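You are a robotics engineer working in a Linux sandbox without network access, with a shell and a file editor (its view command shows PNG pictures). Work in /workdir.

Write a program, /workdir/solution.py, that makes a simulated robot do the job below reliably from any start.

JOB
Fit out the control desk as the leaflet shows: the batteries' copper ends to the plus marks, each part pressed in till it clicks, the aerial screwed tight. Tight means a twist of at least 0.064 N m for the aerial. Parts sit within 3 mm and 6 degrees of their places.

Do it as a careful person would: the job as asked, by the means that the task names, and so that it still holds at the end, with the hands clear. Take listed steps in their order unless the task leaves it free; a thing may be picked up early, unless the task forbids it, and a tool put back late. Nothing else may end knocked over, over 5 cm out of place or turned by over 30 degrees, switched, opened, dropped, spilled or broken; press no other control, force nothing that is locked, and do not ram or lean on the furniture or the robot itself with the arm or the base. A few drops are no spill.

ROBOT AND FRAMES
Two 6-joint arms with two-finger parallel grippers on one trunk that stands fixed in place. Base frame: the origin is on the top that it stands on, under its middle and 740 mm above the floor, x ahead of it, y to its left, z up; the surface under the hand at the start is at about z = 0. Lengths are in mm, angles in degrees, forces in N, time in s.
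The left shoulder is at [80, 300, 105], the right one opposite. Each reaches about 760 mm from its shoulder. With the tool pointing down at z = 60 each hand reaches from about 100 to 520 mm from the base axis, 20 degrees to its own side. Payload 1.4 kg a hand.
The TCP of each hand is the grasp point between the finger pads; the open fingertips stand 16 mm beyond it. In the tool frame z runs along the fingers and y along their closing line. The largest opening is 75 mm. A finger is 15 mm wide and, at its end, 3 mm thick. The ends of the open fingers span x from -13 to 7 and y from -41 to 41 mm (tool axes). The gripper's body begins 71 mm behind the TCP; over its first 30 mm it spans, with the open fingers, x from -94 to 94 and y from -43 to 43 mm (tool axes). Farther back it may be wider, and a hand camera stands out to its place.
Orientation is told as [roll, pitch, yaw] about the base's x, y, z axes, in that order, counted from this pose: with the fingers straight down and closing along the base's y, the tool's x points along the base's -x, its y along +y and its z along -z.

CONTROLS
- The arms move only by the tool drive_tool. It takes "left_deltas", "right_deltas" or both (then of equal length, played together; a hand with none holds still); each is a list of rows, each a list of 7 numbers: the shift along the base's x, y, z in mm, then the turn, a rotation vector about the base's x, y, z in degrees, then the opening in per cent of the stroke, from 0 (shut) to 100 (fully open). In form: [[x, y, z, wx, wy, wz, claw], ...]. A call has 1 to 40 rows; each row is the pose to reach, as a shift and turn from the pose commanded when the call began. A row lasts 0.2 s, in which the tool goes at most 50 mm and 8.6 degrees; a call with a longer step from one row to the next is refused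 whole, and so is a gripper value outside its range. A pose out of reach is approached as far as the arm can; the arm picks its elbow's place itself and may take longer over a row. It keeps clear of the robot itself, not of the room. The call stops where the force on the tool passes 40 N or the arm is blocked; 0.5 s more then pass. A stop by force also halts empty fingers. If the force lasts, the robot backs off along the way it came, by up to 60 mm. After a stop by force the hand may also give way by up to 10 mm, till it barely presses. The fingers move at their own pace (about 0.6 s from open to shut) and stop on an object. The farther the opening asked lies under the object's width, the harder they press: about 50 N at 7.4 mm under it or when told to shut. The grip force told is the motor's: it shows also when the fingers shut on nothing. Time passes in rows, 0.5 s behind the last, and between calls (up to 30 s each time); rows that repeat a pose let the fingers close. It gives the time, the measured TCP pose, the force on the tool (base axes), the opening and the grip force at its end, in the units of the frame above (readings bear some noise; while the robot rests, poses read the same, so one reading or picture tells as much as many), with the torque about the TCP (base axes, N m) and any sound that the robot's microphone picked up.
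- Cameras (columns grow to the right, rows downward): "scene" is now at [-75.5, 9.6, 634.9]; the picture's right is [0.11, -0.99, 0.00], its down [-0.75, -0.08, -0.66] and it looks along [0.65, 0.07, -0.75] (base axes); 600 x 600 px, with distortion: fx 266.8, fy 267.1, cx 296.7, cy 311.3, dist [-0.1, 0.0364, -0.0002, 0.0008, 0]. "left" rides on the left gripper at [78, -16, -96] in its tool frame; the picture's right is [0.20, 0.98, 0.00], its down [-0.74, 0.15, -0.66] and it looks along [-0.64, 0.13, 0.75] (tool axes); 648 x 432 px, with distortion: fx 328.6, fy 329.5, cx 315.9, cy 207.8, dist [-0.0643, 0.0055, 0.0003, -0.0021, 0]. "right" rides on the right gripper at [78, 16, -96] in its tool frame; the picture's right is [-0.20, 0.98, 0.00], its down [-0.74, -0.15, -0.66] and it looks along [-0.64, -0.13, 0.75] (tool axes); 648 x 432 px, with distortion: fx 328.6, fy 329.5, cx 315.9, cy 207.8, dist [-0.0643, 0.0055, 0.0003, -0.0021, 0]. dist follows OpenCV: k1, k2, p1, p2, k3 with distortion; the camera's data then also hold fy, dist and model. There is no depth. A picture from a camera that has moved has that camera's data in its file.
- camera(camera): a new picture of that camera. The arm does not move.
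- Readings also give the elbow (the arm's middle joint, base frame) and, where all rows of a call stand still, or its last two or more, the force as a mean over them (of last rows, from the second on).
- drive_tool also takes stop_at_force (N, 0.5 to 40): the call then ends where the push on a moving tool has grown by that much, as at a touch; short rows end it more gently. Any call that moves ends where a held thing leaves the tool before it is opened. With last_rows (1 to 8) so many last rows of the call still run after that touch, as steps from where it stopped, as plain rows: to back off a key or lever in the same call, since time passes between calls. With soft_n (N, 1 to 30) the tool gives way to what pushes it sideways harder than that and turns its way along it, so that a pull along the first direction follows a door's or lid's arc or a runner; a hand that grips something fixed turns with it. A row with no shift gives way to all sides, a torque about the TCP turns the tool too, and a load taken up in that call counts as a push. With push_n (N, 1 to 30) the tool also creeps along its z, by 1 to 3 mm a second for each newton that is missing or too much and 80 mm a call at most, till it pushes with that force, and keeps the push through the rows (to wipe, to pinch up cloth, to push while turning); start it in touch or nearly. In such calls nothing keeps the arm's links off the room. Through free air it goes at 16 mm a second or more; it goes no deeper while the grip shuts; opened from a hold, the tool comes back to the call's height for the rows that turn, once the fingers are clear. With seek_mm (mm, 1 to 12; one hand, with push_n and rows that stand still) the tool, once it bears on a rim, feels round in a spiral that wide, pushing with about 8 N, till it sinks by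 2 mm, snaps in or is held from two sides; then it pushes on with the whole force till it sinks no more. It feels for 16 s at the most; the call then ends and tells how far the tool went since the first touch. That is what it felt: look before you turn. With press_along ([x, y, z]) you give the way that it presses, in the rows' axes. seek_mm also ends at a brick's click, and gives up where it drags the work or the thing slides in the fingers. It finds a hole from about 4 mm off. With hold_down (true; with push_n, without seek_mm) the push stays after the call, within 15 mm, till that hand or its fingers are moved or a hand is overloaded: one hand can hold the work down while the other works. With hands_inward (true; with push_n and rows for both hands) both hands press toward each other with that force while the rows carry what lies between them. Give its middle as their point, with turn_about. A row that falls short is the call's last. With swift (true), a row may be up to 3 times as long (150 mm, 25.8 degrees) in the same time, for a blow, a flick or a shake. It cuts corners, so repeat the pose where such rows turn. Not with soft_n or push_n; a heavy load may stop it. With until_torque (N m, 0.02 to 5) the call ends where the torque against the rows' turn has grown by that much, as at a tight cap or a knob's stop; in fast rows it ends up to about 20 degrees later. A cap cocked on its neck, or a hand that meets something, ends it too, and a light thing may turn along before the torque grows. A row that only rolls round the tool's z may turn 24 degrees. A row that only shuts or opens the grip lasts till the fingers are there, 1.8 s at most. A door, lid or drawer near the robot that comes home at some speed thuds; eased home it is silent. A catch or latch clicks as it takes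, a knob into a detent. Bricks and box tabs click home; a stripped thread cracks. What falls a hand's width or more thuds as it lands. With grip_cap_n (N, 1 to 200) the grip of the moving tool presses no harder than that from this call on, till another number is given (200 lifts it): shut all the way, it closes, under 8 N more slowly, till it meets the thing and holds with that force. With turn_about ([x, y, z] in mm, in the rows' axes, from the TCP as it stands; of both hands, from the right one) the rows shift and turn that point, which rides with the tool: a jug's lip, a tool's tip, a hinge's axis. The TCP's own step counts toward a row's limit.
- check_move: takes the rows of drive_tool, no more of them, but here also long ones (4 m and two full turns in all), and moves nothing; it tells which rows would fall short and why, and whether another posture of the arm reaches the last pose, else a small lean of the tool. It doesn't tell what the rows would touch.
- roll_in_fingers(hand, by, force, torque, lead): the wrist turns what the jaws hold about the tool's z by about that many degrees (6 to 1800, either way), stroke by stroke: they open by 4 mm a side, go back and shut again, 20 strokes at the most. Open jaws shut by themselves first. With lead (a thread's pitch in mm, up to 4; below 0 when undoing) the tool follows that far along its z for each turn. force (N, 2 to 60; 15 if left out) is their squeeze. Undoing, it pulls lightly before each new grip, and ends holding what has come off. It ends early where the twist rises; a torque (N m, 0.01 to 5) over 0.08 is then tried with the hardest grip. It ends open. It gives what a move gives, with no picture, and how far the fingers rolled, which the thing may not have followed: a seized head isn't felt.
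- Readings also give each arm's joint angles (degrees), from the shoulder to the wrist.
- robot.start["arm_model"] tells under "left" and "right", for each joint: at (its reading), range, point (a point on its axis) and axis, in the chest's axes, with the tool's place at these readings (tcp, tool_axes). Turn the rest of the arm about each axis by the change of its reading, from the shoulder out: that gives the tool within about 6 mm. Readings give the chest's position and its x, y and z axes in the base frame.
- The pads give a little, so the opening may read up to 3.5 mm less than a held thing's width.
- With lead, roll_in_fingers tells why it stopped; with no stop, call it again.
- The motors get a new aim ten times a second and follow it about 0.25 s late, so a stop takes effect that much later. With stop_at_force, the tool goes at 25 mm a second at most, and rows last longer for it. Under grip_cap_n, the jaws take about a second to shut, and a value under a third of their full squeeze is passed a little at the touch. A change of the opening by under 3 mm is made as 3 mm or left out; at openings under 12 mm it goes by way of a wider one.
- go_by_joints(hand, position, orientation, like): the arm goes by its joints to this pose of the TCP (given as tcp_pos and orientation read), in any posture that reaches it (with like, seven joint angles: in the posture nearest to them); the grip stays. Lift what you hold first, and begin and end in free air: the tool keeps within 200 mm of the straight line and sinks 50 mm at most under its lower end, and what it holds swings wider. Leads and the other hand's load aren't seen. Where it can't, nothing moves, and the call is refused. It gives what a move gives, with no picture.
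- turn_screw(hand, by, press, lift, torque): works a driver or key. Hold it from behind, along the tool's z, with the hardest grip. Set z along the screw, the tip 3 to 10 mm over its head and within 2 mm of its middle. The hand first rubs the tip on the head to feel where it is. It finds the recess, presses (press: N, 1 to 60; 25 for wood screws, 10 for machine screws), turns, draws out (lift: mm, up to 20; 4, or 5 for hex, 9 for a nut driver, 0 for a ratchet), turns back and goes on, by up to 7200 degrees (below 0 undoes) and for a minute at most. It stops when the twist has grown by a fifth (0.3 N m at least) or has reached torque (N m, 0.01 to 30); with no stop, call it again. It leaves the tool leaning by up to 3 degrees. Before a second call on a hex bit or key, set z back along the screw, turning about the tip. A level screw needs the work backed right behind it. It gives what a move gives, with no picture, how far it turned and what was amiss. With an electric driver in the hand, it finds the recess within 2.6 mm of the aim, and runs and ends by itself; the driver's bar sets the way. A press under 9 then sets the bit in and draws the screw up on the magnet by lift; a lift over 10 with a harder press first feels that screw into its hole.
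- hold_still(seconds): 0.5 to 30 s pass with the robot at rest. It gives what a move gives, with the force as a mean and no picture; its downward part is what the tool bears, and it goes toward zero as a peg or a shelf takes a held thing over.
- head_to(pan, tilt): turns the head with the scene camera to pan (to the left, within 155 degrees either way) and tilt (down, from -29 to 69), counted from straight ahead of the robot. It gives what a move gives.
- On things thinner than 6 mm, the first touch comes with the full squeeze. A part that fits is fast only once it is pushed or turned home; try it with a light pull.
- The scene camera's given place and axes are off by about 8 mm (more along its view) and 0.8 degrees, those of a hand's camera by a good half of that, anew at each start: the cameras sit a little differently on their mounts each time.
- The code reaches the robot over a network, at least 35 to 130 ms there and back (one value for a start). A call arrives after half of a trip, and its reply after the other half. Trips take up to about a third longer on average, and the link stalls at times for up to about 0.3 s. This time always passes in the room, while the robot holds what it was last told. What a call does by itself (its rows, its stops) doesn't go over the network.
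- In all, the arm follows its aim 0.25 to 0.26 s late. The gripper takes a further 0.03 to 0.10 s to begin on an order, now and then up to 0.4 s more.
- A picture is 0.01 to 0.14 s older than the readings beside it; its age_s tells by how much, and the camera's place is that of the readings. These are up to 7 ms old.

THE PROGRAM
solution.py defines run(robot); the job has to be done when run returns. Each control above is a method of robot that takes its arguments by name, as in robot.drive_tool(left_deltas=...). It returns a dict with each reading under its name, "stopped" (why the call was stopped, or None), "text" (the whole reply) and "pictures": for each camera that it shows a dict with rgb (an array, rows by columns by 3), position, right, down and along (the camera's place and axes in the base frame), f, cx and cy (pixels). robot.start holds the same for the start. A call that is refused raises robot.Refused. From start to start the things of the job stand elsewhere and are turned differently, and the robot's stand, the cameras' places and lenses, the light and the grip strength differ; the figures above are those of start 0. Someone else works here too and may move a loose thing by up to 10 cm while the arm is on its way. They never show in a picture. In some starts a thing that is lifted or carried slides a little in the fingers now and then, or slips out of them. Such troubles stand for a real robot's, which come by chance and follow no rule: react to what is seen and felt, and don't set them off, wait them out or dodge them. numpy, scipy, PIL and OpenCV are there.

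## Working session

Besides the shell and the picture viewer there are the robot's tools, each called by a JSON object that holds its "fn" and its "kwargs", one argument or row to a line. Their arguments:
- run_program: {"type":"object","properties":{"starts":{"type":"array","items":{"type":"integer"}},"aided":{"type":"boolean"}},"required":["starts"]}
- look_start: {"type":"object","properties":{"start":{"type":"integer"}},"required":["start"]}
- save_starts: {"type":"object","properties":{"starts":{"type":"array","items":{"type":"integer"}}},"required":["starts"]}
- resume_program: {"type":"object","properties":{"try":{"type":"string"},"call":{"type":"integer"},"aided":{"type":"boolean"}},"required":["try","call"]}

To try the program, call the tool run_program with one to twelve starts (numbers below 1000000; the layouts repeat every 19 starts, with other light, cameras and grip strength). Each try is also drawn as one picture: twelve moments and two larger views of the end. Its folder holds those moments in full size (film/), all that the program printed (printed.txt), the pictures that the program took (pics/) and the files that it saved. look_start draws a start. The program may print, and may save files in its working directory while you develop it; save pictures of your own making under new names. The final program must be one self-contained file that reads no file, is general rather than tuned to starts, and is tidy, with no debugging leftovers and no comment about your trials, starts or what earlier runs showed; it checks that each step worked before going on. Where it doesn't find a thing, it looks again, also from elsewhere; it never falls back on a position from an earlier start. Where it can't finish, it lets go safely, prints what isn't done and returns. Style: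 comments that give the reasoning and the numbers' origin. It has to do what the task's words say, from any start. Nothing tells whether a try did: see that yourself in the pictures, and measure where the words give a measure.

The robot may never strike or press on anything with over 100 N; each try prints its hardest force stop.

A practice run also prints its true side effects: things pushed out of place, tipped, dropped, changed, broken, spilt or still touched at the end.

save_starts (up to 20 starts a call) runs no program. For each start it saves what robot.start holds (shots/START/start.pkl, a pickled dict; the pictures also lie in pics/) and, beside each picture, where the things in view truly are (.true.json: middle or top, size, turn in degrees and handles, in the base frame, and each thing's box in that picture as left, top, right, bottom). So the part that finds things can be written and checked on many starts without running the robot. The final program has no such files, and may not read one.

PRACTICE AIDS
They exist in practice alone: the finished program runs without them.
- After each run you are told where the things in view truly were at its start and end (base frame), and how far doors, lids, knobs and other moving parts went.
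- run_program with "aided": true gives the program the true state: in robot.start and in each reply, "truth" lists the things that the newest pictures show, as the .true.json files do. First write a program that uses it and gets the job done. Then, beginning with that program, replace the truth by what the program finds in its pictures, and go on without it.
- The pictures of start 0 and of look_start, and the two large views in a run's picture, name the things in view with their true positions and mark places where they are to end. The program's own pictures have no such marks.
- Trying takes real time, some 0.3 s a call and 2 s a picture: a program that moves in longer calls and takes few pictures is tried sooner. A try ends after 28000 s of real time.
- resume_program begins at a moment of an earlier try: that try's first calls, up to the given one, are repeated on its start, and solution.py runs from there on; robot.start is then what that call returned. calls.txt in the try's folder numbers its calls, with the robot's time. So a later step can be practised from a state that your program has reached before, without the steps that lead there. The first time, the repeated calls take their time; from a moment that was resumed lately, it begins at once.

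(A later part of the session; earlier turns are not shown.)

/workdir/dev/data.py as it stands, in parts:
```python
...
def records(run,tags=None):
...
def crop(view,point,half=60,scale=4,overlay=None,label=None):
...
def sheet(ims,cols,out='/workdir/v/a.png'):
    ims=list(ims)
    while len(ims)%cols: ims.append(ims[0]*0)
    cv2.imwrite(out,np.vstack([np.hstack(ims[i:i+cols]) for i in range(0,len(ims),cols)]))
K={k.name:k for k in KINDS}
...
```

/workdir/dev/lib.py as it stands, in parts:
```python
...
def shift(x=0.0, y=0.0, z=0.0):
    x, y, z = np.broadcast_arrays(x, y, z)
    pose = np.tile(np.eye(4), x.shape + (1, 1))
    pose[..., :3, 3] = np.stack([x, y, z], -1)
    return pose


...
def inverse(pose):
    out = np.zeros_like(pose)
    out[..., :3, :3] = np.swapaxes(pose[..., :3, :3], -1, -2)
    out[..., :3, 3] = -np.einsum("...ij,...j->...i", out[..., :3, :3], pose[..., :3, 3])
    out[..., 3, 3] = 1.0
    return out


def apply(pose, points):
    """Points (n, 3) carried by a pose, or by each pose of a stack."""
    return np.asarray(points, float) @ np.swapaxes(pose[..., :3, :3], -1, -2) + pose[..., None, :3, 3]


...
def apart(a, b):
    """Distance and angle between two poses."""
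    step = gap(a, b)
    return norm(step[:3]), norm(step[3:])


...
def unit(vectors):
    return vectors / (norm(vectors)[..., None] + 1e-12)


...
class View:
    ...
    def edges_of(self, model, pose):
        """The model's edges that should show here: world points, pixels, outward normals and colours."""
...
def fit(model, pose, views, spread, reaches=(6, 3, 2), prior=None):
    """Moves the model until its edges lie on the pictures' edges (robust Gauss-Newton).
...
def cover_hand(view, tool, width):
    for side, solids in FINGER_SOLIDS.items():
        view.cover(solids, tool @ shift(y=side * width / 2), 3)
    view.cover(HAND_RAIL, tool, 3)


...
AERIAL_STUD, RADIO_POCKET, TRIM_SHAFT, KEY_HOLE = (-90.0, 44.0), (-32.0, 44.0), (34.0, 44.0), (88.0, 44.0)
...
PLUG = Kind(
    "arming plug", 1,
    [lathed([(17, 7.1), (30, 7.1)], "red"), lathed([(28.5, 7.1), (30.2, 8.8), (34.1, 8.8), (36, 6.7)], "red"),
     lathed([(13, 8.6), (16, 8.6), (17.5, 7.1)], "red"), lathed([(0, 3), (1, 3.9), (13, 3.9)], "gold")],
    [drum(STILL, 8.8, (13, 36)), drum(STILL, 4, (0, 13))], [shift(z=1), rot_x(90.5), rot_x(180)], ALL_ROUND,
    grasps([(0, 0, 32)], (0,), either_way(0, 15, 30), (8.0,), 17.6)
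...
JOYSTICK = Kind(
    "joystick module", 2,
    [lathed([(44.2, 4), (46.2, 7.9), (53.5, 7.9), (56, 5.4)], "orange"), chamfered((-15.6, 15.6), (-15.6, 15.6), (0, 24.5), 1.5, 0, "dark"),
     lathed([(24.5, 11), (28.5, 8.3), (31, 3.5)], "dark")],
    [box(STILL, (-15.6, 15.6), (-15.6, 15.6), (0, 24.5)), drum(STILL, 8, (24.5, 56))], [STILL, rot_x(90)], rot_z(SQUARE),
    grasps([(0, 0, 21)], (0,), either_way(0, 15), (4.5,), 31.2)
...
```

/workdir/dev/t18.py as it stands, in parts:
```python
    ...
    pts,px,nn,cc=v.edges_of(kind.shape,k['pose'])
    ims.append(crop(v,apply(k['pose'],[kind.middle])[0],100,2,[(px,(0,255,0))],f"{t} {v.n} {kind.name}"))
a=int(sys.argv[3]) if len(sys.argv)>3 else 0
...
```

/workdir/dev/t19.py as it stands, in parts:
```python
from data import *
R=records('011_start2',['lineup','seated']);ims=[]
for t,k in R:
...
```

View /workdir/v/a.png

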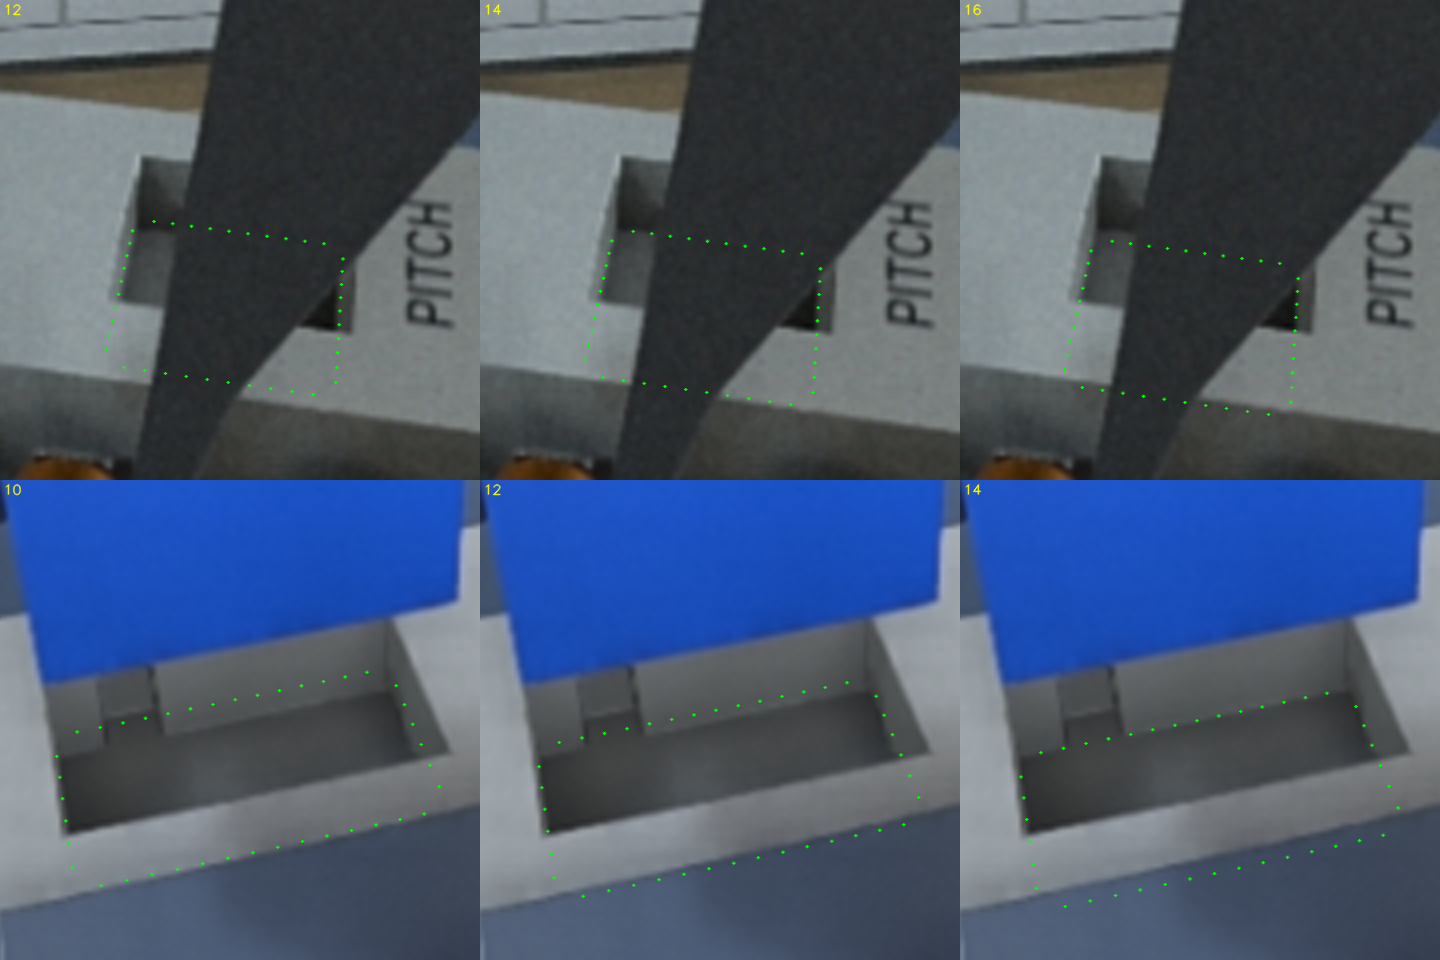

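{"fn": "run_program", "kwargs": {
  "starts": [2,4],
  "aided": true
}}

```text
start 2: the program ran to its end; ended at 486 s after 54 calls; force stops 0; side effects: none; picture: runs/012_start2/film.png
truly, at the start (base frame, mm): control desk middle [306.0, 102.0, 35.0], turned -19.0 degrees; battery middle [255.0, 295.0, 16.0], turned 90.0 degrees; battery middle [301.0, 295.0, 16.0], turned -90.0 degrees; battery middle [365.0, 270.0, 16.0], turned 45.0 degrees; battery cover middle [397.0, -219.0, 20.0], turned 179.0 degrees; radio module middle [292.0, -171.0, 26.0], turned -75.0 degrees; trim knob middle [222.0, -95.0, 19.0], turned -147.0 degrees; arming plug middle [244.0, -143.0, 18.0], turned 94.0 degrees; joystick module middle [450.0, 298.0, 25.0], turned -30.0 degrees; joystick module middle [314.0, -87.0, 25.0], turned 150.0 degrees; aerial middle [350.0, 368.0, 55.0], turned -90.0 degrees; teal t-shirt middle [293.0, -411.0, 32.0], its own corners (two of the hem, then the upper outer ends) [[214.0, -415.0, 1.0], [286.0, -407.0, 1.0], [342.0, -509.0, 1.0], [238.0, -334.0, 1.0]], the middle of its top edge [377.0, -433.0, 5.0], 21% lying open; radio board middle [320.0, 90.0, 12.0], turned -90.0 degrees; control desk leaflet middle [592.0, 63.0, 133.0], turned -91.0 degrees; duster middle [281.0, 614.0, 18.0], its own corners [[375.0, 666.0, 5.0], [372.0, 579.0, 10.0], [190.0, 607.0, 1.0], [243.0, 700.0, 1.0]], 25% lying open
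truly, at the end (base frame, mm): control desk middle [306.0, 102.0, 35.0], turned -18.0 degrees; battery middle [138.0, 364.0, 7.0], turned 96.0 degrees; battery middle [255.0, 295.0, 16.0], turned 90.0 degrees; battery middle [301.0, 295.0, 16.0], turned -90.0 degrees; battery cover middle [397.0, -219.0, 20.0], turned 179.0 degrees; radio module middle [292.0, -171.0, 26.0], turned -75.0 degrees; trim knob middle [222.0, -95.0, 19.0], turned -147.0 degrees; arming plug middle [243.0, -142.0, 18.0], turned 139.0 degrees; joystick module middle [314.0, -87.0, 25.0], turned 150.0 degrees; aerial middle [234.0, 172.0, 99.0], turned 144.0 degrees; radio board middle [320.0, 90.0, 12.0], turned -90.0 degrees; control desk leaflet middle [592.0, 63.0, 133.0], turned -91.0 degrees; teal t-shirt middle [293.0, -411.0, 32.0], its own corners (two of the hem, then the upper outer ends) [[214.0, -415.0, 1.0], [286.0, -407.0, 1.0], [342.0, -509.0, 1.0], [238.0, -334.0, 1.0]], the middle of its top edge [377.0, -433.0, 5.0], 21% lying open
t 485.6 cpu 17 pics 20

start 4: the program ran to its end; ended at 119 s after 53 calls; force stops 0; side effects: none; picture: runs/012_start4/film.png
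truly, at the start (base frame, mm): control desk middle [318.0, -34.0, 35.0], turned -100.0 degrees; battery middle [104.0, 148.0, 7.0], turned -78.0 degrees; battery middle [272.0, 308.0, 7.0], turned 154.0 degrees; battery middle [277.0, 149.0, 16.0], turned -76.0 degrees; battery middle [347.0, 145.0, 16.0], turned -90.0 degrees; battery cover middle [394.0, -378.0, 19.0], turned 82.0 degrees; radio module middle [257.0, -271.0, 22.0], turned -73.0 degrees; trim knob middle [308.0, -311.0, 19.0], turned -164.0 degrees; arming plug middle [212.0, -310.0, 28.0], turned -90.0 degrees; joystick module middle [415.0, 135.0, 37.0], turned -82.0 degrees; joystick module middle [308.0, -229.0, 25.0], turned 104.0 degrees; aerial middle [350.0, 218.0, 55.0], turned -90.0 degrees; duster middle [281.0, 464.0, 18.0], its own corners [[375.0, 516.0, 5.0], [372.0, 429.0, 10.0], [190.0, 457.0, 1.0], [243.0, 550.0, 1.0]], 25% lying open; radio board middle [320.0, -60.0, 12.0], turned -90.0 degrees; teal t-shirt middle [293.0, -561.0, 32.0], its own corners (two of the hem, then the upper outer ends) [[214.0, -565.0, 1.0], [286.0, -557.0, 1.0], [342.0, -659.0, 1.0], [238.0, -484.0, 1.0]], the middle of its top edge [377.0, -583.0, 5.0], 21% lying open; control desk leaflet middle [597.0, -45.0, 133.0], turned -92.0 degrees
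truly, at the end (base frame, mm): control desk middle [318.0, -34.0, 35.0], turned -100.0 degrees; battery middle [104.0, 148.0, 7.0], turned -78.0 degrees; battery middle [272.0, 308.0, 7.0], turned 154.0 degrees; battery middle [277.0, 149.0, 16.0], turned -76.0 degrees; battery middle [347.0, 145.0, 16.0], turned -90.0 degrees; battery cover middle [394.0, -378.0, 19.0], turned 82.0 degrees; radio module middle [257.0, -271.0, 22.0], turned -73.0 degrees; trim knob middle [308.0, -311.0, 19.0], turned -164.0 degrees; arming plug middle [212.0, -310.0, 28.0], turned -90.0 degrees; joystick module middle [415.0, 135.0, 37.0], turned -82.0 degrees; joystick module middle [308.0, -229.0, 25.0], turned 104.0 degrees; aerial middle [381.0, -12.0, 53.0], turned 176.0 degrees; radio board middle [320.0, -60.0, 12.0], turned -90.0 degrees; control desk leaflet middle [597.0, -45.0, 133.0], turned -92.0 degrees; teal t-shirt middle [293.0, -561.0, 32.0], its own corners (two of the hem, then the upper outer ends) [[214.0, -565.0, 1.0], [286.0, -557.0, 1.0], [342.0, -659.0, 1.0], [238.0, -484.0, 1.0]], the middle of its top edge [377.0, -583.0, 5.0], 21% lying open; duster middle [281.0, 464.0, 18.0], its own corners [[375.0, 516.0, 5.0], [372.0, 429.0, 10.0], [190.0, 457.0, 1.0], [243.0, 550.0, 1.0]], 25% lying open
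t 119.2 cpu 19 pics 20
```

```bash
cd /workdir; for s in 2 4; do sed -n '/^PLAN/,$p' runs/012_start$s/dev.txt | grep -v -E "^(right_|chest|head|left_(elbow|joint|tcp|ori|wrist|grip)|time|$)" | cut -c1-420; done
```

```text
PLAN aerial [344.8 369.5  54.6] left 0 6.34 False
  #23 drive l 11r [  6.7 152.3 -57.7   2.5   0.  -79.6 100. ] t 61.8 [350.1 368.9 105.5] [ 0.3 -1.2  8. ] [-3.9 -1.8 -1.4] 75.0
  #24 pic 10 left
   hover aerial [340.8 368.9  55.9] moved 4.19 0.74 cost 0.28 score 0.95
  #25 drive l 1r [-3.7 -0.8  1.3  0.2  0.3  0.6 23.7] t 62.8 [348.6 368.5 106.1] [ 0.4 -0.8  8.5] [1.6 0.5 1. ] 18.3
  #26 drive l 2r [ -0.1   0.4 -21.    0.   -0.    0.   23.7] t 63.8 [347.7 367.3  87.8] [ 0.3 -0.9  8.5] [1.8 0.4 2.2] 18.3
  #27 drive l 2r [-0.2  0.7 -8.9  0.1  0.   0.1 23.7] t 64.7 [347.4 369.   78.1] [ 0.3 -0.7  8.7] [-2.9 -0.2  0.4] 18.3
  #28 drive l 2r [-0.1  0.1 -8.4  0.2 -0.1  0.  23.7] t 65.7 [348.  368.7  69.9] [ 0.6 -1.   8.5] [3.3 0.1 1. ] 18.3
  #29 drive l 2r [-0.6  0.8 -8.9 -0.   0.1  0.2 23.7] t 66.7 [347.1 369.9  61.2] [ 0.6 -1.   8.7] [0.2 0.2 0.6] 18.3
    ease miss [ 0.1 -0.3 -0.2 -0.1  0.2  0.1]
  #30 drive l 1r [0. 0. 0. 0. 0. 0. 0.] t 67.6 [346.8 370.   60.8] [ 0.5 -0.9  9. ] [-0.2  0.4  1.4] 8.7
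  #31 drive l 6r [ 0.1 -0.8 37.  -0.3 -0.2 -0.1  0. ] t 69.4 [346.3 369.6  91.5] [ 0.5 -0.3  8.9] [-0.5  0.2 -0.9] 8.7
  #32 pic 11 left
   load [-1.7  0.2  1.5 -0.1 -3.6 -0.3] share 0.72 36.5 score 0.59 w 8.7
  #33 drive l 7r [-111.4 -200.9   41.7   -4.4    2.8   44.9    0. ] t 72.0 [237.4 169.2 136.7] [-1.7  3.4 54. ] [ 1.5  1.1 -1.9] 8.7
  #34 pic 12 left
   load [ 0.1  0.  -0.4 -0.  -0.4 -0.1] share 0.79 39.71 score 0.66 w 8.7
   desk [-3.3 -0.  -1.8  0.7  0.1 -0.2] 0.96 226.89
  #35 drive l 2r [-2.4 -0.3 -8.7  0.1  0.2 -0.2  0. ] t 73.0 [232.9 169.  128.3] [-1.2  3.6 53.9] [2.1 0.1 0.7] 8.7
  #36 drive l 2r [-0.9 -0.3 -8.9  0.   0.  -0.2  0. ] t 74.0 [231.8 168.4 121. ] [-1.3  3.6 53.5] [0.3 1.  1. ] 8.7
    ease miss [ 0.8  0.3 -1.6  0.1  0.   0.2]
  #37 pic 13 left
   load [ 0.4  0.  -0.3 -0.1  0.4 -0. ] share 0.77 38.67 score 0.64 w 8.7
   desk [-2.6 -0.9 -1.8  0.5  0.1 -0.3] 0.92 201.51
  #38 drive l 1r [ 0.5 -0.1 -3.1  0.1 -0.1  0.   0. ] t 74.9 [232.6 168.7 118.2] [-1.5  3.5 53.6] [ 0.5 -1.1  1.5] 8.7
  #39 drive l 1r [ 0.3 -0.3 -3.2  0.1 -0.  -0.   0. ] t 75.7 [232.  168.2 114.6] [-1.4  3.5 53.5] [ 0.  -0.1 -0.5] 8.7
  #40 drive l 1r [ 1.1 -0.  -2.9  0.1 -0.1  0.1  0. ] t 76.5 [233.2 168.2 111.8] [-1.4  3.5 53.5] [-0.8 -0.5 -0.2] 8.7
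    ease miss [ 0.2 -0.   0.   0.2 -0.1  0.1]
  #41 drive l 5r [ -1.1   3.4 -14.2   1.1   0.3  -0.    0. ] t 78.0 [232.7 166.6 106.6] [-1.8  3.7 53.2] [ 3.1  0.  11.6] 8.7
in [-0.6 -2.2  4.8 -0.6 -0.1 -0.3] [-23.3 -11.7 120.   70.8  -4.  -76.6]
  #42 pic 14 left
   desk [-1.9 -0.  -2.4  0.7 -0.1 -0.2] 0.91 204.13
  aerial [-90.   44.9   6. ] [-0.3 -3.6 56.9] 0.75
  #43 roll_ l by=360 lead=1.0 force=15 torque=0.08 t 149.7 [235.  165.2 101.8] [   2.2   -1.9 -158.9] [-0.2 -0.4  0.6] 75.0 !! fingers rolled: 144.0 strokes: 4
left_mean force: [0.57, -0.57, -0.02]
left_moment: [-0.02, 0.01, 0.02]
fingers rolled: 144.0
strokes: 4
  #44 pic 15 left
   desk [-0.7 -1.5  0.4 -0.1  0.3 -0.1] 0.92 275.6
  aerial [-89.5  44.9   8.4] [ 1.1  1.5 57. ] 0.85
  #45 roll_ l by=360 lead=1.0 force=15 torque=0.08 t 218.5 [235.2 163.8 101.2] [   2.4   -2.1 -144.9] [-0.2 -0.4  0.8] 74.7 !! fingers rolled: 31.0 strokes: 2
left_mean force: [0.0, 0.2, -0.48]
left_moment: [-0.01, -0.01, 0.02]
fingers rolled: 31.0
strokes: 2
  #46 pic 16 left
   desk [-0.7 -1.8  0.5 -0.1  0.3 -0.1] 0.92 282.08
  aerial [-89.9  44.5   8.4] [ 0.9  2.1 57. ] 0.91
  #47 roll_ l by=360 lead=1.0 force=15 torque=0.08 t 284.7 [234.5 164.1  98.6] [   3.6   -0.9 -160.5] [ 0.9 -0.2  0.6] 75.0 !! fingers rolled: 2.0 strokes: 2
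left_mean force: [0.54, -0.11, 0.5]
left_moment: [-0.07, -0.01, -0.01]
fingers rolled: 2.0
strokes: 2
  #48 pic 17 left
   desk [-1.  -1.8  0.3 -0.   0.3 -0.2] 0.92 275.97
  aerial [-89.4  44.9   8.4] [ 1.2  1.7 57. ] 0.83
  #49 roll_ l by=360 lead=1.0 force=15 torque=0.08 t 350.8 [233.7 161.6  93.7] [   4.     0.3 -165.2] [-0.3 -0.1  0.5] 75.0 !! fingers rolled: 2.0 strokes: 2
left_mean force: [0.2, 0.31, -0.2]
left_moment: [-0.02, 0.02, 0.0]
fingers rolled: 2.0
strokes: 2
  #50 pic 18 left
   desk [-0.8 -2.1  0.4 -0.1  0.3 -0.1] 0.93 263.14
  aerial [-89.4  44.8   7.9] [ 1.4  1.6 57. ] 0.79
  #51 roll_ l by=360 lead=1.0 force=15 torque=0.08 t 417.9 [229.9 161.   93.3] [   3.9    0.9 -166.2] [0.  0.4 0.6] 75.0 !! fingers rolled: 2.0 strokes: 2
left_mean force: [0.49, 0.31, 0.34]
left_moment: [0.02, 0.02, 0.01]
fingers rolled: 2.0
strokes: 2
  #52 pic 19 left
   desk [-0.7 -2.1  0.5 -0.2  0.2  0. ] 0.93 253.36
  aerial [-89.3  44.9   8.5] [ 1.4  1.5 57. ] 0.77
  #53 roll_ l by=360 lead=1.0 force=15 torque=0.08 t 485.6 [228.1 161.3  90.9] [   3.8    1.4 -166.9] [-0.6 -0.4  0.5] 74.7 !! fingers rolled: 2.0 strokes: 2
left_mean force: [0.71, -0.52, 0.25]
left_moment: [-0.01, 0.0, 0.0]
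fingers rolled: 2.0
strokes: 2
  #54 pic 20 left
   desk [-0.9 -2.   0.5 -0.1  0.3 -0. ] 0.93 248.02
  aerial [-89.5  44.7   8.1] [ 1.5  1.7 57. ] 0.75
PLAN aerial [347.8 217.1  55.3] left 2 13.24 False
  #21 drive r 8r [ 72.8  32.3 248.3 -10.5 -56.4 -21.1 100. ] t 61.0 [ 283.3 -404.1  407.4] [  0.2 -59.2 -25. ] [ 0.6 -0.3 -2.1] 75.0
  #22 drive l 11r [  34.9 -172.9 -328.3   -2.4   19.   -46.2  100. ] t 63.9 [318.1 231.9  84. ] [ -2.4 -41.5 -19.9] [-0.5  0.8  1.9] 75.0
  #23 pic 10 left
   hover aerial [343.8 217.7  52.7] moved 4.69 1.88 cost 6.29 score 0.96
  #24 drive l 1r [-3.6  1.7 -2.7  0.4 -0.3 -1.8 28.8] t 65.6 [314.  233.   78.7] [ -1.7 -41.2 -21.8] [0.4 0.2 0.2] 22.1
  #25 drive l 2r [ 12.6  -5.8 -16.   -0.    0.   -0.   28.8] t 66.6 [327.6 228.1  64.5] [ -1.6 -41.8 -22.1] [-0.4  0.9  1.3] 22.1
  #26 drive l 2r [ 4.7 -2.5 -6.4 -0.   0.1  0.  28.8] t 67.7 [331.8 225.1  58.6] [ -1.6 -41.8 -22.2] [1.3 0.6 2.1] 22.1
  #27 drive l 2r [ 5.1 -2.2 -6.8 -0.   0.2  0.1 28.8] t 68.7 [335.9 223.1  50. ] [ -2.  -41.2 -21.6] [-5.3  0.4  0.4] 22.1
  #28 drive l 2r [ 5.5 -2.6 -5.3  0.  -0.2 -0.1 28.8] t 69.8 [342.  220.2  45.3] [ -1.8 -41.6 -21.9] [-1.3  2.4  1.9] 22.1
    ease miss [-0.3  0.3 -0.1  0.   0.  -0. ]
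  #29 drive l 1r [0. 0. 0. 0. 0. 0. 0.] t 70.8 [341.8 220.2  45.5] [ -2.  -41.6 -21.8] [-0.5 -0.9 -0.2] 12.9
  #30 drive l 6r [-1.3  0.5 35.6 -0.2  0.  -0.   0. ] t 72.7 [339.7 220.6  75.9] [ -2.1 -40.9 -21.8] [ 0.   0.1 -2.6] 12.9
  #31 pic 11 left
   load [ 0.5 -0.9 -2.3  0.6  2.2 -0.5] share 0.75 30.08 score 0.71 w 12.9
  #32 drive l 5r [  28.8 -172.1   41.3   -1.3   -1.6  -15.1    0. ] t 74.6 [368.3  49.7 120.2] [ -2.7 -43.5 -36.7] [-3.8  3.1 -2.7] 12.9
  #33 pic 12 left
   load [ 0.2 -0.  -0.2  0.1  0.5 -0. ] share 0.76 30.46 score 0.76 w 12.9
   desk [ 0.3 -1.2 -2.2  0.1  0.1  0.5] 0.95 161.54
  #34 drive l 2r [ 0.8 -1.2 -8.7 -0.  -0.3  0.4  0. ] t 75.9 [370.4  48.  113.8] [ -2.3 -43.6 -36.7] [ 0.4 -0.8  0.5] 12.9
  #35 drive l 2r [ -0.1  -0.9 -10.4  -0.2  -0.3   0.5   0. ] t 77.0 [369.6  47.6 102.6] [ -1.9 -44.  -36.5] [ 2.6 -0.9  0.7] 12.9
    ease miss [ 0.3 -0.4  0.1 -0.3  0.2  0.1]
  #36 pic 13 left
   load [ 0.   0.  -0.1 -0.   0.1  0.1] share 0.74 28.94 score 0.74 w 12.9
   desk [ 0.6 -2.1 -1.8  0.1 -0.1  0.4] 0.91 192.4
  #37 drive l 1r [ 0.2 -0.5 -2.1 -0.1 -0.   0.   0. ] t 78.1 [370.4  47.4 100.3] [ -2.4 -43.9 -35.9] [-0.6  0.4  0.5] 12.9
  #38 drive l 1r [-0.2 -0.7 -1.9 -0.  -0.2 -0.2  0. ] t 78.9 [369.9  46.7  97.9] [ -2.4 -44.1 -35.9] [0.4 0.3 1.1] 12.9
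  #39 drive l 1r [ 0.3 -0.5 -1.7 -0.  -0.1 -0.2  0. ] t 79.8 [370.9  45.8  98. ] [ -2.5 -44.3 -35.9] [ 0.1 -0.4  0.5] 12.9
    ease miss [-0.7  0.4 -1.6  0.2 -0.  -0.2]
  #40 drive l 6r [-10.8   9.  -26.6   2.5   3.    0.    0. ] t 81.6 [371.7  44.6  94.9] [ -2.3 -45.2 -36. ] [ 1.  -1.2  8.7] 12.9
in [ 1.9 -1.9  8.6 -0.6 -0.8  0.2] [-39.    0.4 120.3  14.   -0.1  -2.1]
  #41 pic 14 left
   desk [-0.4 -1.4 -3.2  0.3  0.2  0.4] 0.89 187.76
  aerial [-90.1  44.1   6. ] [-5.6  2.3 56.7] 0.19
  #42 roll_ l by=360 lead=1.0 force=15 torque=0.08 t 107.4 [369.7  36.   89.8] [  35.7  -20.4 -103.3] [-0.6  1.3 -0.4] 0.0 !! fingers rolled: 31.0 strokes: 1 stopped: the grip shut on nothing
left_mean force: [-0.55, 0.33, 0.11]
left_moment: [0.02, 0.01, 0.02]
fingers rolled: 31.0
strokes: 1
stopped: the grip shut on nothing
  #43 pic 15 left
   desk [ 0.7 -0.9 -0.9  0.2 -0.   0.6] 0.81 313.64
  aerial [-90.   43.1   6.1] [ 0.2  0.9 57. ] 0.09
  #44 roll_ l by=360 lead=1.0 force=15 torque=0.08 t 109.8 [369.7  36.   89.8] [  35.7  -20.4 -103.3] [ 0.3 -0.1  0.3] 0.0 !! fingers rolled: 0.0 strokes: 0 stopped: the jaws are shut, and hold nothing
left_mean force: [-0.42, 0.28, 0.32]
left_moment: [-0.02, 0.02, 0.04]
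fingers rolled: 0.0
strokes: 0
stopped: the jaws are shut, and hold nothing
  #45 pic 16 left
   desk [ 0.6 -0.9 -0.8  0.2 -0.   0.6] 0.81 313.52
  aerial [-89.3  44.2   3.7] [-0.5  0.4 57. ] 0.12
  #46 roll_ l by=360 lead=1.0 force=15 torque=0.08 t 112.2 [369.7  36.   89.7] [  35.7  -20.4 -103.3] [-0.3  0.3  0. ] 0.0 !! fingers rolled: 0.0 strokes: 0 stopped: the jaws are shut, and hold nothing
left_mean force: [-0.64, 0.56, 0.18]
left_moment: [0.02, 0.04, 0.06]
fingers rolled: 0.0
strokes: 0
stopped: the jaws are shut, and hold nothing
  #47 pic 17 left
   desk [ 0.6 -0.9 -0.9  0.2 -0.   0.6] 0.82 315.11
  aerial [-89.6  44.    3.8] [-0.2  0.3 57. ] 0.14
  #48 roll_ l by=360 lead=1.0 force=15 torque=0.08 t 114.5 [369.7  36.   89.7] [  35.7  -20.4 -103.3] [-0.6  0.3  0.5] 0.0 !! fingers rolled: 0.0 strokes: 0 stopped: the jaws are shut, and hold nothing
left_mean force: [-0.46, 0.26, 0.27]
left_moment: [0.03, -0.01, 0.03]
fingers rolled: 0.0
strokes: 0
stopped: the jaws are shut, and hold nothing
  #49 pic 18 left
   desk [ 0.6 -0.9 -0.9  0.2 -0.   0.6] 0.82 316.09
  aerial [-90.   43.6   4.1] [-0.2 -0.  57. ] 0.15
  #50 roll_ l by=360 lead=1.0 force=15 torque=0.08 t 116.9 [369.7  36.   89.7] [  35.7  -20.4 -103.3] [-1.3 -0.8 -0.7] 0.0 !! fingers rolled: 0.0 strokes: 0 stopped: the jaws are shut, and hold nothing
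left_mean force: [-0.3, 0.24, 0.17]
left_moment: [0.03, -0.01, 0.01]
fingers rolled: 0.0
strokes: 0
stopped: the jaws are shut, and hold nothing
  #51 pic 19 left
   desk [ 0.6 -0.9 -0.9  0.2 -0.   0.6] 0.81 314.32
  aerial [-89.9  43.7   4.1] [-0.2  0.3 57. ] 0.13
  #52 roll_ l by=360 lead=1.0 force=15 torque=0.08 t 119.2 [369.7  36.   89.7] [  35.7  -20.4 -103.3] [-0.3 -0.2  0.1] 0.0 !! fingers rolled: 0.0 strokes: 0 stopped: the jaws are shut, and hold nothing
left_mean force: [-0.42, 0.4, 0.31]
left_moment: [0.03, 0.03, 0.02]
fingers rolled: 0.0
strokes: 0
stopped: the jaws are shut, and hold nothing
  #53 pic 20 left
   desk [ 0.6 -0.8 -0.8  0.2 -0.   0.6] 0.82 316.43
  aerial [-89.6  44.2   3.8] [-0. -0. 57.] 0.14
```

```bash
cd /workdir/dev && python3 - <<'E'
from data import *
ims=[]
for run in ('012_start2','012_start4'):
  for t,k in records(run,['seated','lineup'])[:6]:
    v=k['view'];kind=K[k['kind']]
    pts,px,nn,cc=v.edges_of(kind.shape,k['pose'])
    ims.append(crop(v,apply(k['desk'],[(*AERIAL_STUD,20)])[0],80,2.4,[(px[::2],(0,255,0))],f"{t} {v.n}"))
sheet(ims,4)
E
```

```text
(no output)
```

View /workdir/v/a.png

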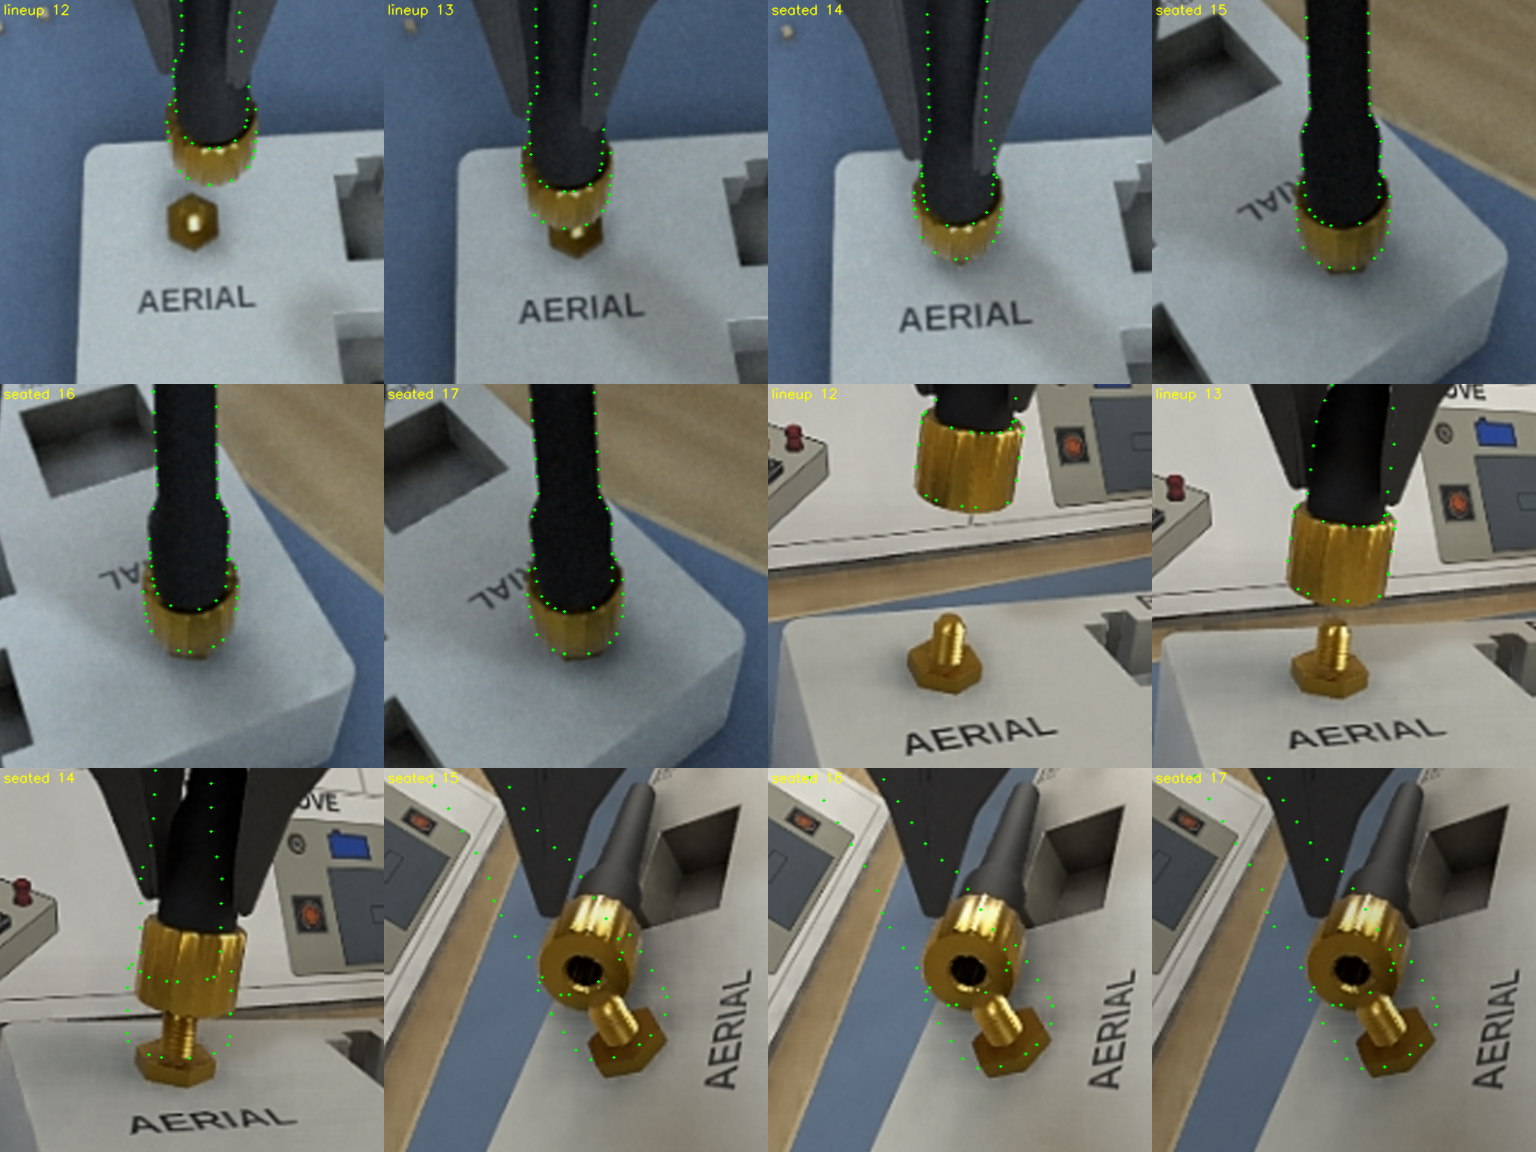

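```bash
cd /workdir/dev && python3 - <<'E'
from data import *
ims=[]
for t,k in records('011_start2',['hover','load']):
    v=k['view'];kind=K[k['kind']]
    if kind not in (JOYSTICK,PLUG): continue
    pts,px,nn,cc=v.edges_of(kind.shape,k['pose'])
    ih=inverse(k['tool'])@k['pose']
    print(t,v.n,ih[:3,3],ih[:3,2].round(2).tolist(),k['pose'][:3,3],k['pose'][2,:3].round(2).tolist())
    ims.append(crop(v,apply(k['pose'],[kind.middle])[0],90,2,[(px,(0,255,0))],f"{t} {v.n}"))
sheet(ims,5)
E
```

```text
hover 67 [-28.7   4.4  64.1] [1.0, -0.0, -0.0] [ 244.9 -132.7   17.9] [0.0, 1.0, 0.02]
hover 72 [-14.    1.7  68. ] [0.76, -0.01, -0.64] [ 332.6 -101.6   24.2] [0.01, 1.0, -0.01]
load 73 [-12.1  -0.3  19.3] [0.76, 0.01, -0.66] [329.7 -99.2  60.4] [0.01, 1.0, 0.01]
load 74 [-12.1  -0.5  19.4] [0.76, 0.02, -0.65] [216.8  -9.3  60.6] [-0.01, 1.0, -0.0]
hover 80 [-8.   1.8 67.2] [0.76, -0.02, -0.65] [217.8  -5.5  24.7] [-0.0, 1.0, -0.0]
load 81 [-10.7  -0.5  19. ] [0.71, 0.01, -0.7] [213.2 -12.2  51.4] [0.0, 1.0, 0.09]
load 82 [-10.5  -0.2  18.7] [0.71, 0.01, -0.7] [ 379.6 -178.3   41.7] [-0.0, 0.01, 1.0]
hover 87 [ 1.1  0.5 80.6] [-0.02, -0.05, -1.0] [ 379.2 -177.3    5. ] [-0.02, -0.01, 1.0]
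load 88 [-0.9  0.  30.5] [0.01, -0.0, -1.0] [ 375.7 -179.    35.4] [-0.03, -0.0, 1.0]
```

View /workdir/v/a.png

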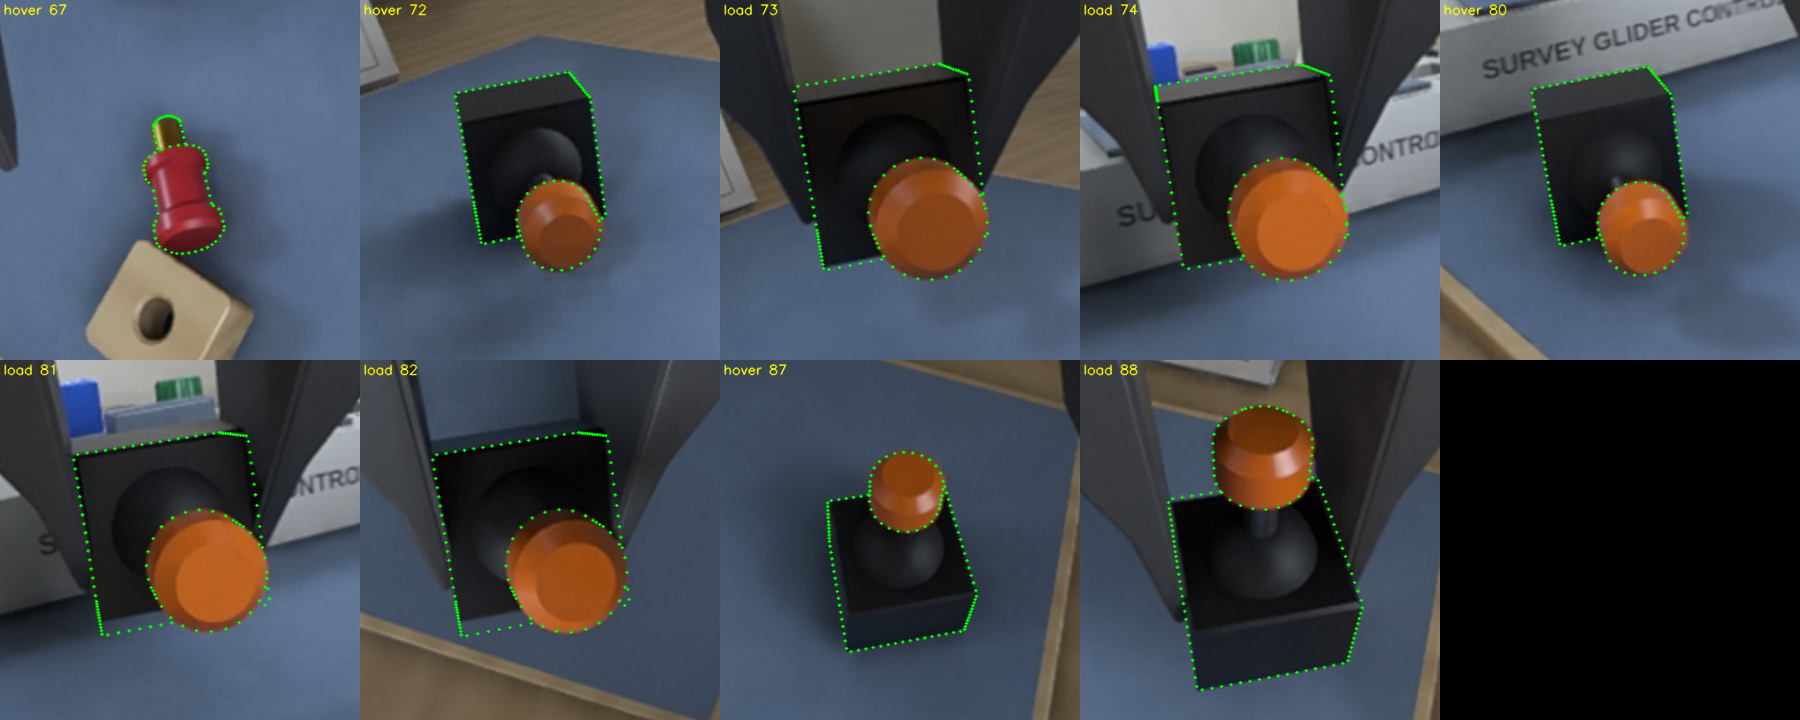

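```bash
cd /workdir/dev && cat > t20.py <<'E'
from data import *
for run in sys.argv[1:]:
  for t,k in records(run,['load']):
    v=k['view'];kind=K[k['kind']];tool=k['tool'];cover_hand(v,tool,k['width'])
    mid=apply(k['pose'],[kind.middle])[0];ray=unit(mid-v.eye);out=[]
    for d in (-8,-4,0,4,8):
        f=fit(kind.shape,shift(*ray*d)@k['pose'],[v],[6,6,6,5,5,5],(8,5,3,2,2))
        m=apply(f.pose,[kind.middle])[0]
        out.append(f"{(m-mid)@ray:5.1f}/{f.share:.2f}/{apart(f.pose,k['pose'])[1]:.0f}")
    C=np.linalg.inv(f.information+np.diag(1/np.square([6,6,6,5,5,5])))
    print(v.n,kind.name[:8],*out,'sd',np.sqrt(ray@C[:3,:3]@ray).round(1),'y',round(apply(inverse(tool)@f.pose,[kind.middle])[0,1],1))
E
python3 t20.py 011_start2 012_start2 012_start4
```

```text
26 battery  -0.5/1.00/1  -0.3/1.00/1  -0.2/1.00/1  -0.1/1.00/1   0.0/1.00/1 sd 0.9 y -0.4
27 battery   0.2/0.81/1   0.3/0.81/1   0.5/0.81/1   0.8/0.82/1   0.8/0.83/1 sd 1.0 y -0.3
28 battery -12.6/0.69/9 -12.9/0.70/8 -12.1/0.69/8 -12.0/0.68/8 -11.6/0.63/8 sd 1.2 y -2.7
47 battery  -0.3/1.00/0  -0.3/1.00/0  -0.1/1.00/0  -0.0/1.00/0   0.1/1.00/0 sd 0.8 y -0.1
48 battery   0.2/0.85/1   0.3/0.84/1   0.5/0.85/1   0.7/0.86/1   0.9/0.87/1 sd 1.1 y -0.0
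49 battery  -9.8/0.59/6  -9.6/0.63/6  -9.4/0.58/6  -9.3/0.64/6  -9.4/0.63/6 sd 0.9 y -2.4
53 battery   -1.5/0.72/0  -1.5/0.73/0   0.0/0.79/1   0.5/0.75/0   2.1/0.78/0 sd 0.1 y 0.1
54 battery   -4.8/0.54/4  -1.3/0.77/2  -0.0/0.82/0   0.9/0.76/1   0.9/0.76/1 sd 0.1 y 0.3
55 battery   -5.3/0.53/4  -1.5/0.81/2  -0.0/0.83/0   0.0/0.83/0   1.1/0.77/0 sd 0.1 y 0.3
58 radio mo   0.0/1.00/0   0.0/1.00/0   0.0/1.00/0   0.0/1.00/0   0.0/1.00/0 sd 0.3 y -0.1
59 radio mo  -0.0/0.98/0  -0.0/0.99/0   0.0/0.98/0   0.0/0.98/0   0.0/0.98/0 sd 0.4 y -0.1
60 radio mo   0.0/0.97/1   0.0/0.97/1   0.0/0.98/1   0.0/0.97/1   0.0/0.96/1 sd 0.4 y 0.1
63 trim kno  -0.1/1.00/0  -0.0/1.00/0   0.1/1.00/0   0.2/1.00/0   0.2/1.00/0 sd 0.7 y 0.1
64 trim kno  -0.2/0.88/1  -0.1/0.88/1  -0.1/0.88/1   0.1/0.88/1   0.2/0.88/1 sd 0.9 y 0.1
65 trim kno  -0.1/1.00/1   0.0/1.00/1   0.1/1.00/1   0.2/1.00/1   0.2/1.00/1 sd 0.8 y 0.1
73 joystick  -0.5/0.85/0  -0.4/0.85/0  -0.3/0.85/0  -0.2/0.86/0  -0.3/0.78/4 sd 0.5 y 0.1
74 joystick  -0.1/0.90/1   0.0/0.90/1   0.1/0.88/1  -0.4/0.78/5  -0.4/0.78/5 sd 0.5 y 0.0
81 joystick  -0.5/0.77/0  -0.5/0.78/0  -0.4/0.78/0  -0.3/0.78/0  -0.1/0.79/0 sd 0.6 y -0.1
82 joystick  -0.2/0.77/0  -0.1/0.77/0  -0.1/0.77/0   0.0/0.77/0   0.0/0.77/0 sd 0.6 y 0.0
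88 joystick  -0.2/0.91/0  -0.1/0.91/0  -0.1/0.91/0  -0.1/0.91/0  -0.0/0.91/0 sd 0.4 y -0.1
11 aerial  -2.8/0.70/1  -2.6/0.71/1  -2.2/0.72/1  -0.7/0.67/13   3.2/0.42/9 sd 2.2 y -3.3
12 aerial  -2.1/0.81/1  -1.9/0.83/1  -1.5/0.84/1  -1.0/0.82/1   1.3/0.82/1 sd 2.1 y -0.2
13 aerial  -1.4/0.80/1  -1.1/0.79/0  -0.6/0.81/0  -0.3/0.78/0   0.2/0.74/0 sd 1.7 y -0.5
11 aerial  -1.5/0.81/0  -1.1/0.80/0  -0.8/0.79/0  -0.4/0.79/0  -0.1/0.78/0 sd 1.3 y -0.0
12 aerial  -0.3/0.77/1  -0.3/0.78/1   0.1/0.76/1   0.2/0.76/1   0.3/0.77/0 sd 1.2 y 0.0
13 aerial  -0.4/0.76/1  -0.4/0.75/0  -0.2/0.75/0   0.1/0.74/0   0.3/0.74/0 sd 1.2 y -0.1
```

```bash
cd /workdir && cat dev/plan_view.py dev/t15.py dev/layouts.py dev/t11.py; cat runs/012_start2/calls.txt | tail -22 | cut -c1-250
```

```text
import sys; sys.path.insert(0,'dev')
from layouts import *
import cv2
ims=[]
for s in range(19):
    im=np.full((300,500,3),255,np.uint8)
    P=lambda p:(int(250-p[1]*0.48),int(292-p[0]*0.48))
    for t in layout(s):
        if 'size' not in t:
            print(s,t); continue
        c=np.array(t['centre']); sx,sy,sz=t['size']; a=np.radians(t.get('yaw',0))
        n=t['name']
        if t.get('tilt')==90:
            sx,sy=sx,sz
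        R=np.array([[np.cos(a),-np.sin(a)],[np.sin(a),np.cos(a)]])
        pts=np.array([P(c[:2]+R@[i*sx/2,j*sy/2]) for i,j in((1,1),(1,-1),(-1,-1),(-1,1))])
        col={'battery':(0,100,200),'battery cover':(150,120,90),'radio module':(255,0,0),'trim knob':(0,160,0),'arming plug':(0,0,255),'joystick module':(0,0,0),'aerial':(200,0,200),'control desk':(90,90,90)}.get(n,(200,200,200))
        cv2.polylines(im,[pts],True,col,1,cv2.LINE_AA)
        if n in('control desk',):
            cv2.line(im,P(c[:2]+R@[-88,44]),P(c[:2]+R@[88,44]),(0,0,255),1); cv2.circle(im,P(c[:2]+R@[-88,44]),3,(200,0,200),-1)
        if n=='battery': cv2.circle(im,P(c[:2]+R@[20,0]),2,col,-1)
        if t.get('tilt',0)>3 and n!='control desk leaflet': cv2.putText(im,str(t['tilt']),(P(c)[0]+8,P(c)[1]),0,0.35,col,1)
    for y in(300,-300): cv2.circle(im,P((60,y)),20,(0,0,0),1)
    cv2.circle(im,P((0,0)),20,(0,0,0),1)
    cv2.putText(im,str(s),(4,18),0,0.6,(0,0,0),2); cv2.rectangle(im,(0,0),(499,299),(0,0,0),1)
    ims.append(im)
ims+= [ims[0]*0]
cv2.imwrite('v/b.png',np.vstack([np.hstack(ims[i:i+4]) for i in range(0,20,4)]))
from data import *
from layouts import layout
import lib,time
lib.log=lambda *a:None
class Rb: pass
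def truth_pose(t,B):
    k=K[t['name']];c=t['centre'];tilt=t.get('tilt',0)
    if k is BATTERY or tilt<45: rest=k.rests[0]
    else: rest=k.rests[1]
    return come_to_rest(k,shift(c[0],c[1],0)@rot_z(t['yaw']+90*(k is JOYSTICK and tilt>45))@rest,B)
def make(s):
    st=pickle.load(open(f'../shots/{s}/start.pkl','rb'));L=layout(s);N={t['name']:t for t in L}
    b=Bench.__new__(Bench);b.calibration=Calibration();d=N['control desk'];b.calibration.state[18:]=[*d['centre'][:2],d['yaw']]
    b.board=board_of(s);t=N['control desk leaflet'];b.leaflet=shift(*t['centre'][:2],0)@rot_z(t['yaw']+90)@shift(-96.5)
    b.seats=all_seats();b.things=[];b.surveyed=True;b.failures=[]
    for t in L:
        if t['name'] in K:
            f=Fit(truth_pose(t,b.board),1);f.view=Rb();f.view.eye=np.zeros(3);b.things.append(Thing(K[t['name']],f))
            if t['name']=='arming plug' and t['tilt']<45: b.things[-1].pose=shift(*t['centre'][:2],10)
    r=Rb();r.start=st
    return b,[Arm(r,h,b.calibration) for h in SIDE]
if __name__=='__main__':
  for s in map(int,sys.argv[1:]):
    b,arms=make(s);out=[];t0=time.time()
    for seat in b.seats:
        o=seat.kind.name[:3]+':'
        for n in range(4):
            P=b.loose(seat.kind)
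            if not P: o+='none';break
            p=best_plan(b,arms,seat)
            if p is None: o+="FAIL"+str(P[0].place[:2].round());b.things.remove(P[0]);break
            o+=f'{p.arm.hand[0]}{p.hold}/{p.cost:.0f}'
            if p.stopover is None: b.things.remove(p.thing);break
            p.thing.pose=p.stopover;o+='>'
        seat.filled=True;out.append(o)
    print(s,*out,'%.0fs'%(time.time()-t0))
import json,glob,numpy as np
def layout(s):
    out=[]
    for f in sorted(glob.glob(f'/workdir/shots/{s}/pics/*.true.json')):
        for t in json.load(open(f))['things']:
            if not any(o['name']==t['name'] and o['centre']==t['centre'] for o in out): out.append(t)
    return out
from data import *
import time
ims=[]
for run in('008_start6','008_start7','008_start13','008_start18'):
  R,B,desk=prepared(run)
  for t,k in R:
    if t!='part' or k['thing']['name'][:3] not in sys.argv[1:]: continue
    v=k['view'];th=k['thing'];kind=K[th['name']];v.pose=shift(z=2)@v.pose;v.blockers=[(DESK_BODY,desk)]
    t0=time.time();F=find_loose(v,kind,B,lambda p:norm(p[...,:2]-th['centre'][:2])<50);t1=time.time()-t0
    F.sort(key=lambda f:-f.score);ov=[];lab=f'{v.n} none';c=th['centre']
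    for f in F[:1]:
        c=apply(f.pose,[kind.middle])[0];ov=[(v.edges_of(kind.shape,f.pose)[1],(0,255,255))];lab=f'{v.n} {f.score:.2f} sh{f.share:.2f} {t1:.2f}s z{c[2]-th["centre"][2]:.1f}'
        if kind is RADIO: ov.append((v.project(apply(f.pose,[(x,0,34) for x in range(-15,1)])),(0,0,255)))
    h=110 if kind in(COVER,AERIAL,RADIO) else 73.4
    ims.append(cv2.resize(crop(v,c,h,110/h,ov,lab),(220,220)))
sheet(ims,8)
33 72.0 s drive_tool
34 72.0 s camera
35 73.0 s drive_tool
36 74.0 s drive_tool
37 74.1 s camera
38 74.9 s drive_tool
39 75.7 s drive_tool
40 76.5 s drive_tool
41 78.0 s drive_tool
42 78.1 s camera
43 149.7 s roll_in_fingers
44 149.8 s camera
45 218.5 s roll_in_fingers
46 218.6 s camera
47 284.7 s roll_in_fingers
48 284.7 s camera
49 350.8 s roll_in_fingers
50 350.9 s camera
51 417.9 s roll_in_fingers
52 417.9 s camera
53 485.6 s roll_in_fingers
54 485.6 s camera
```

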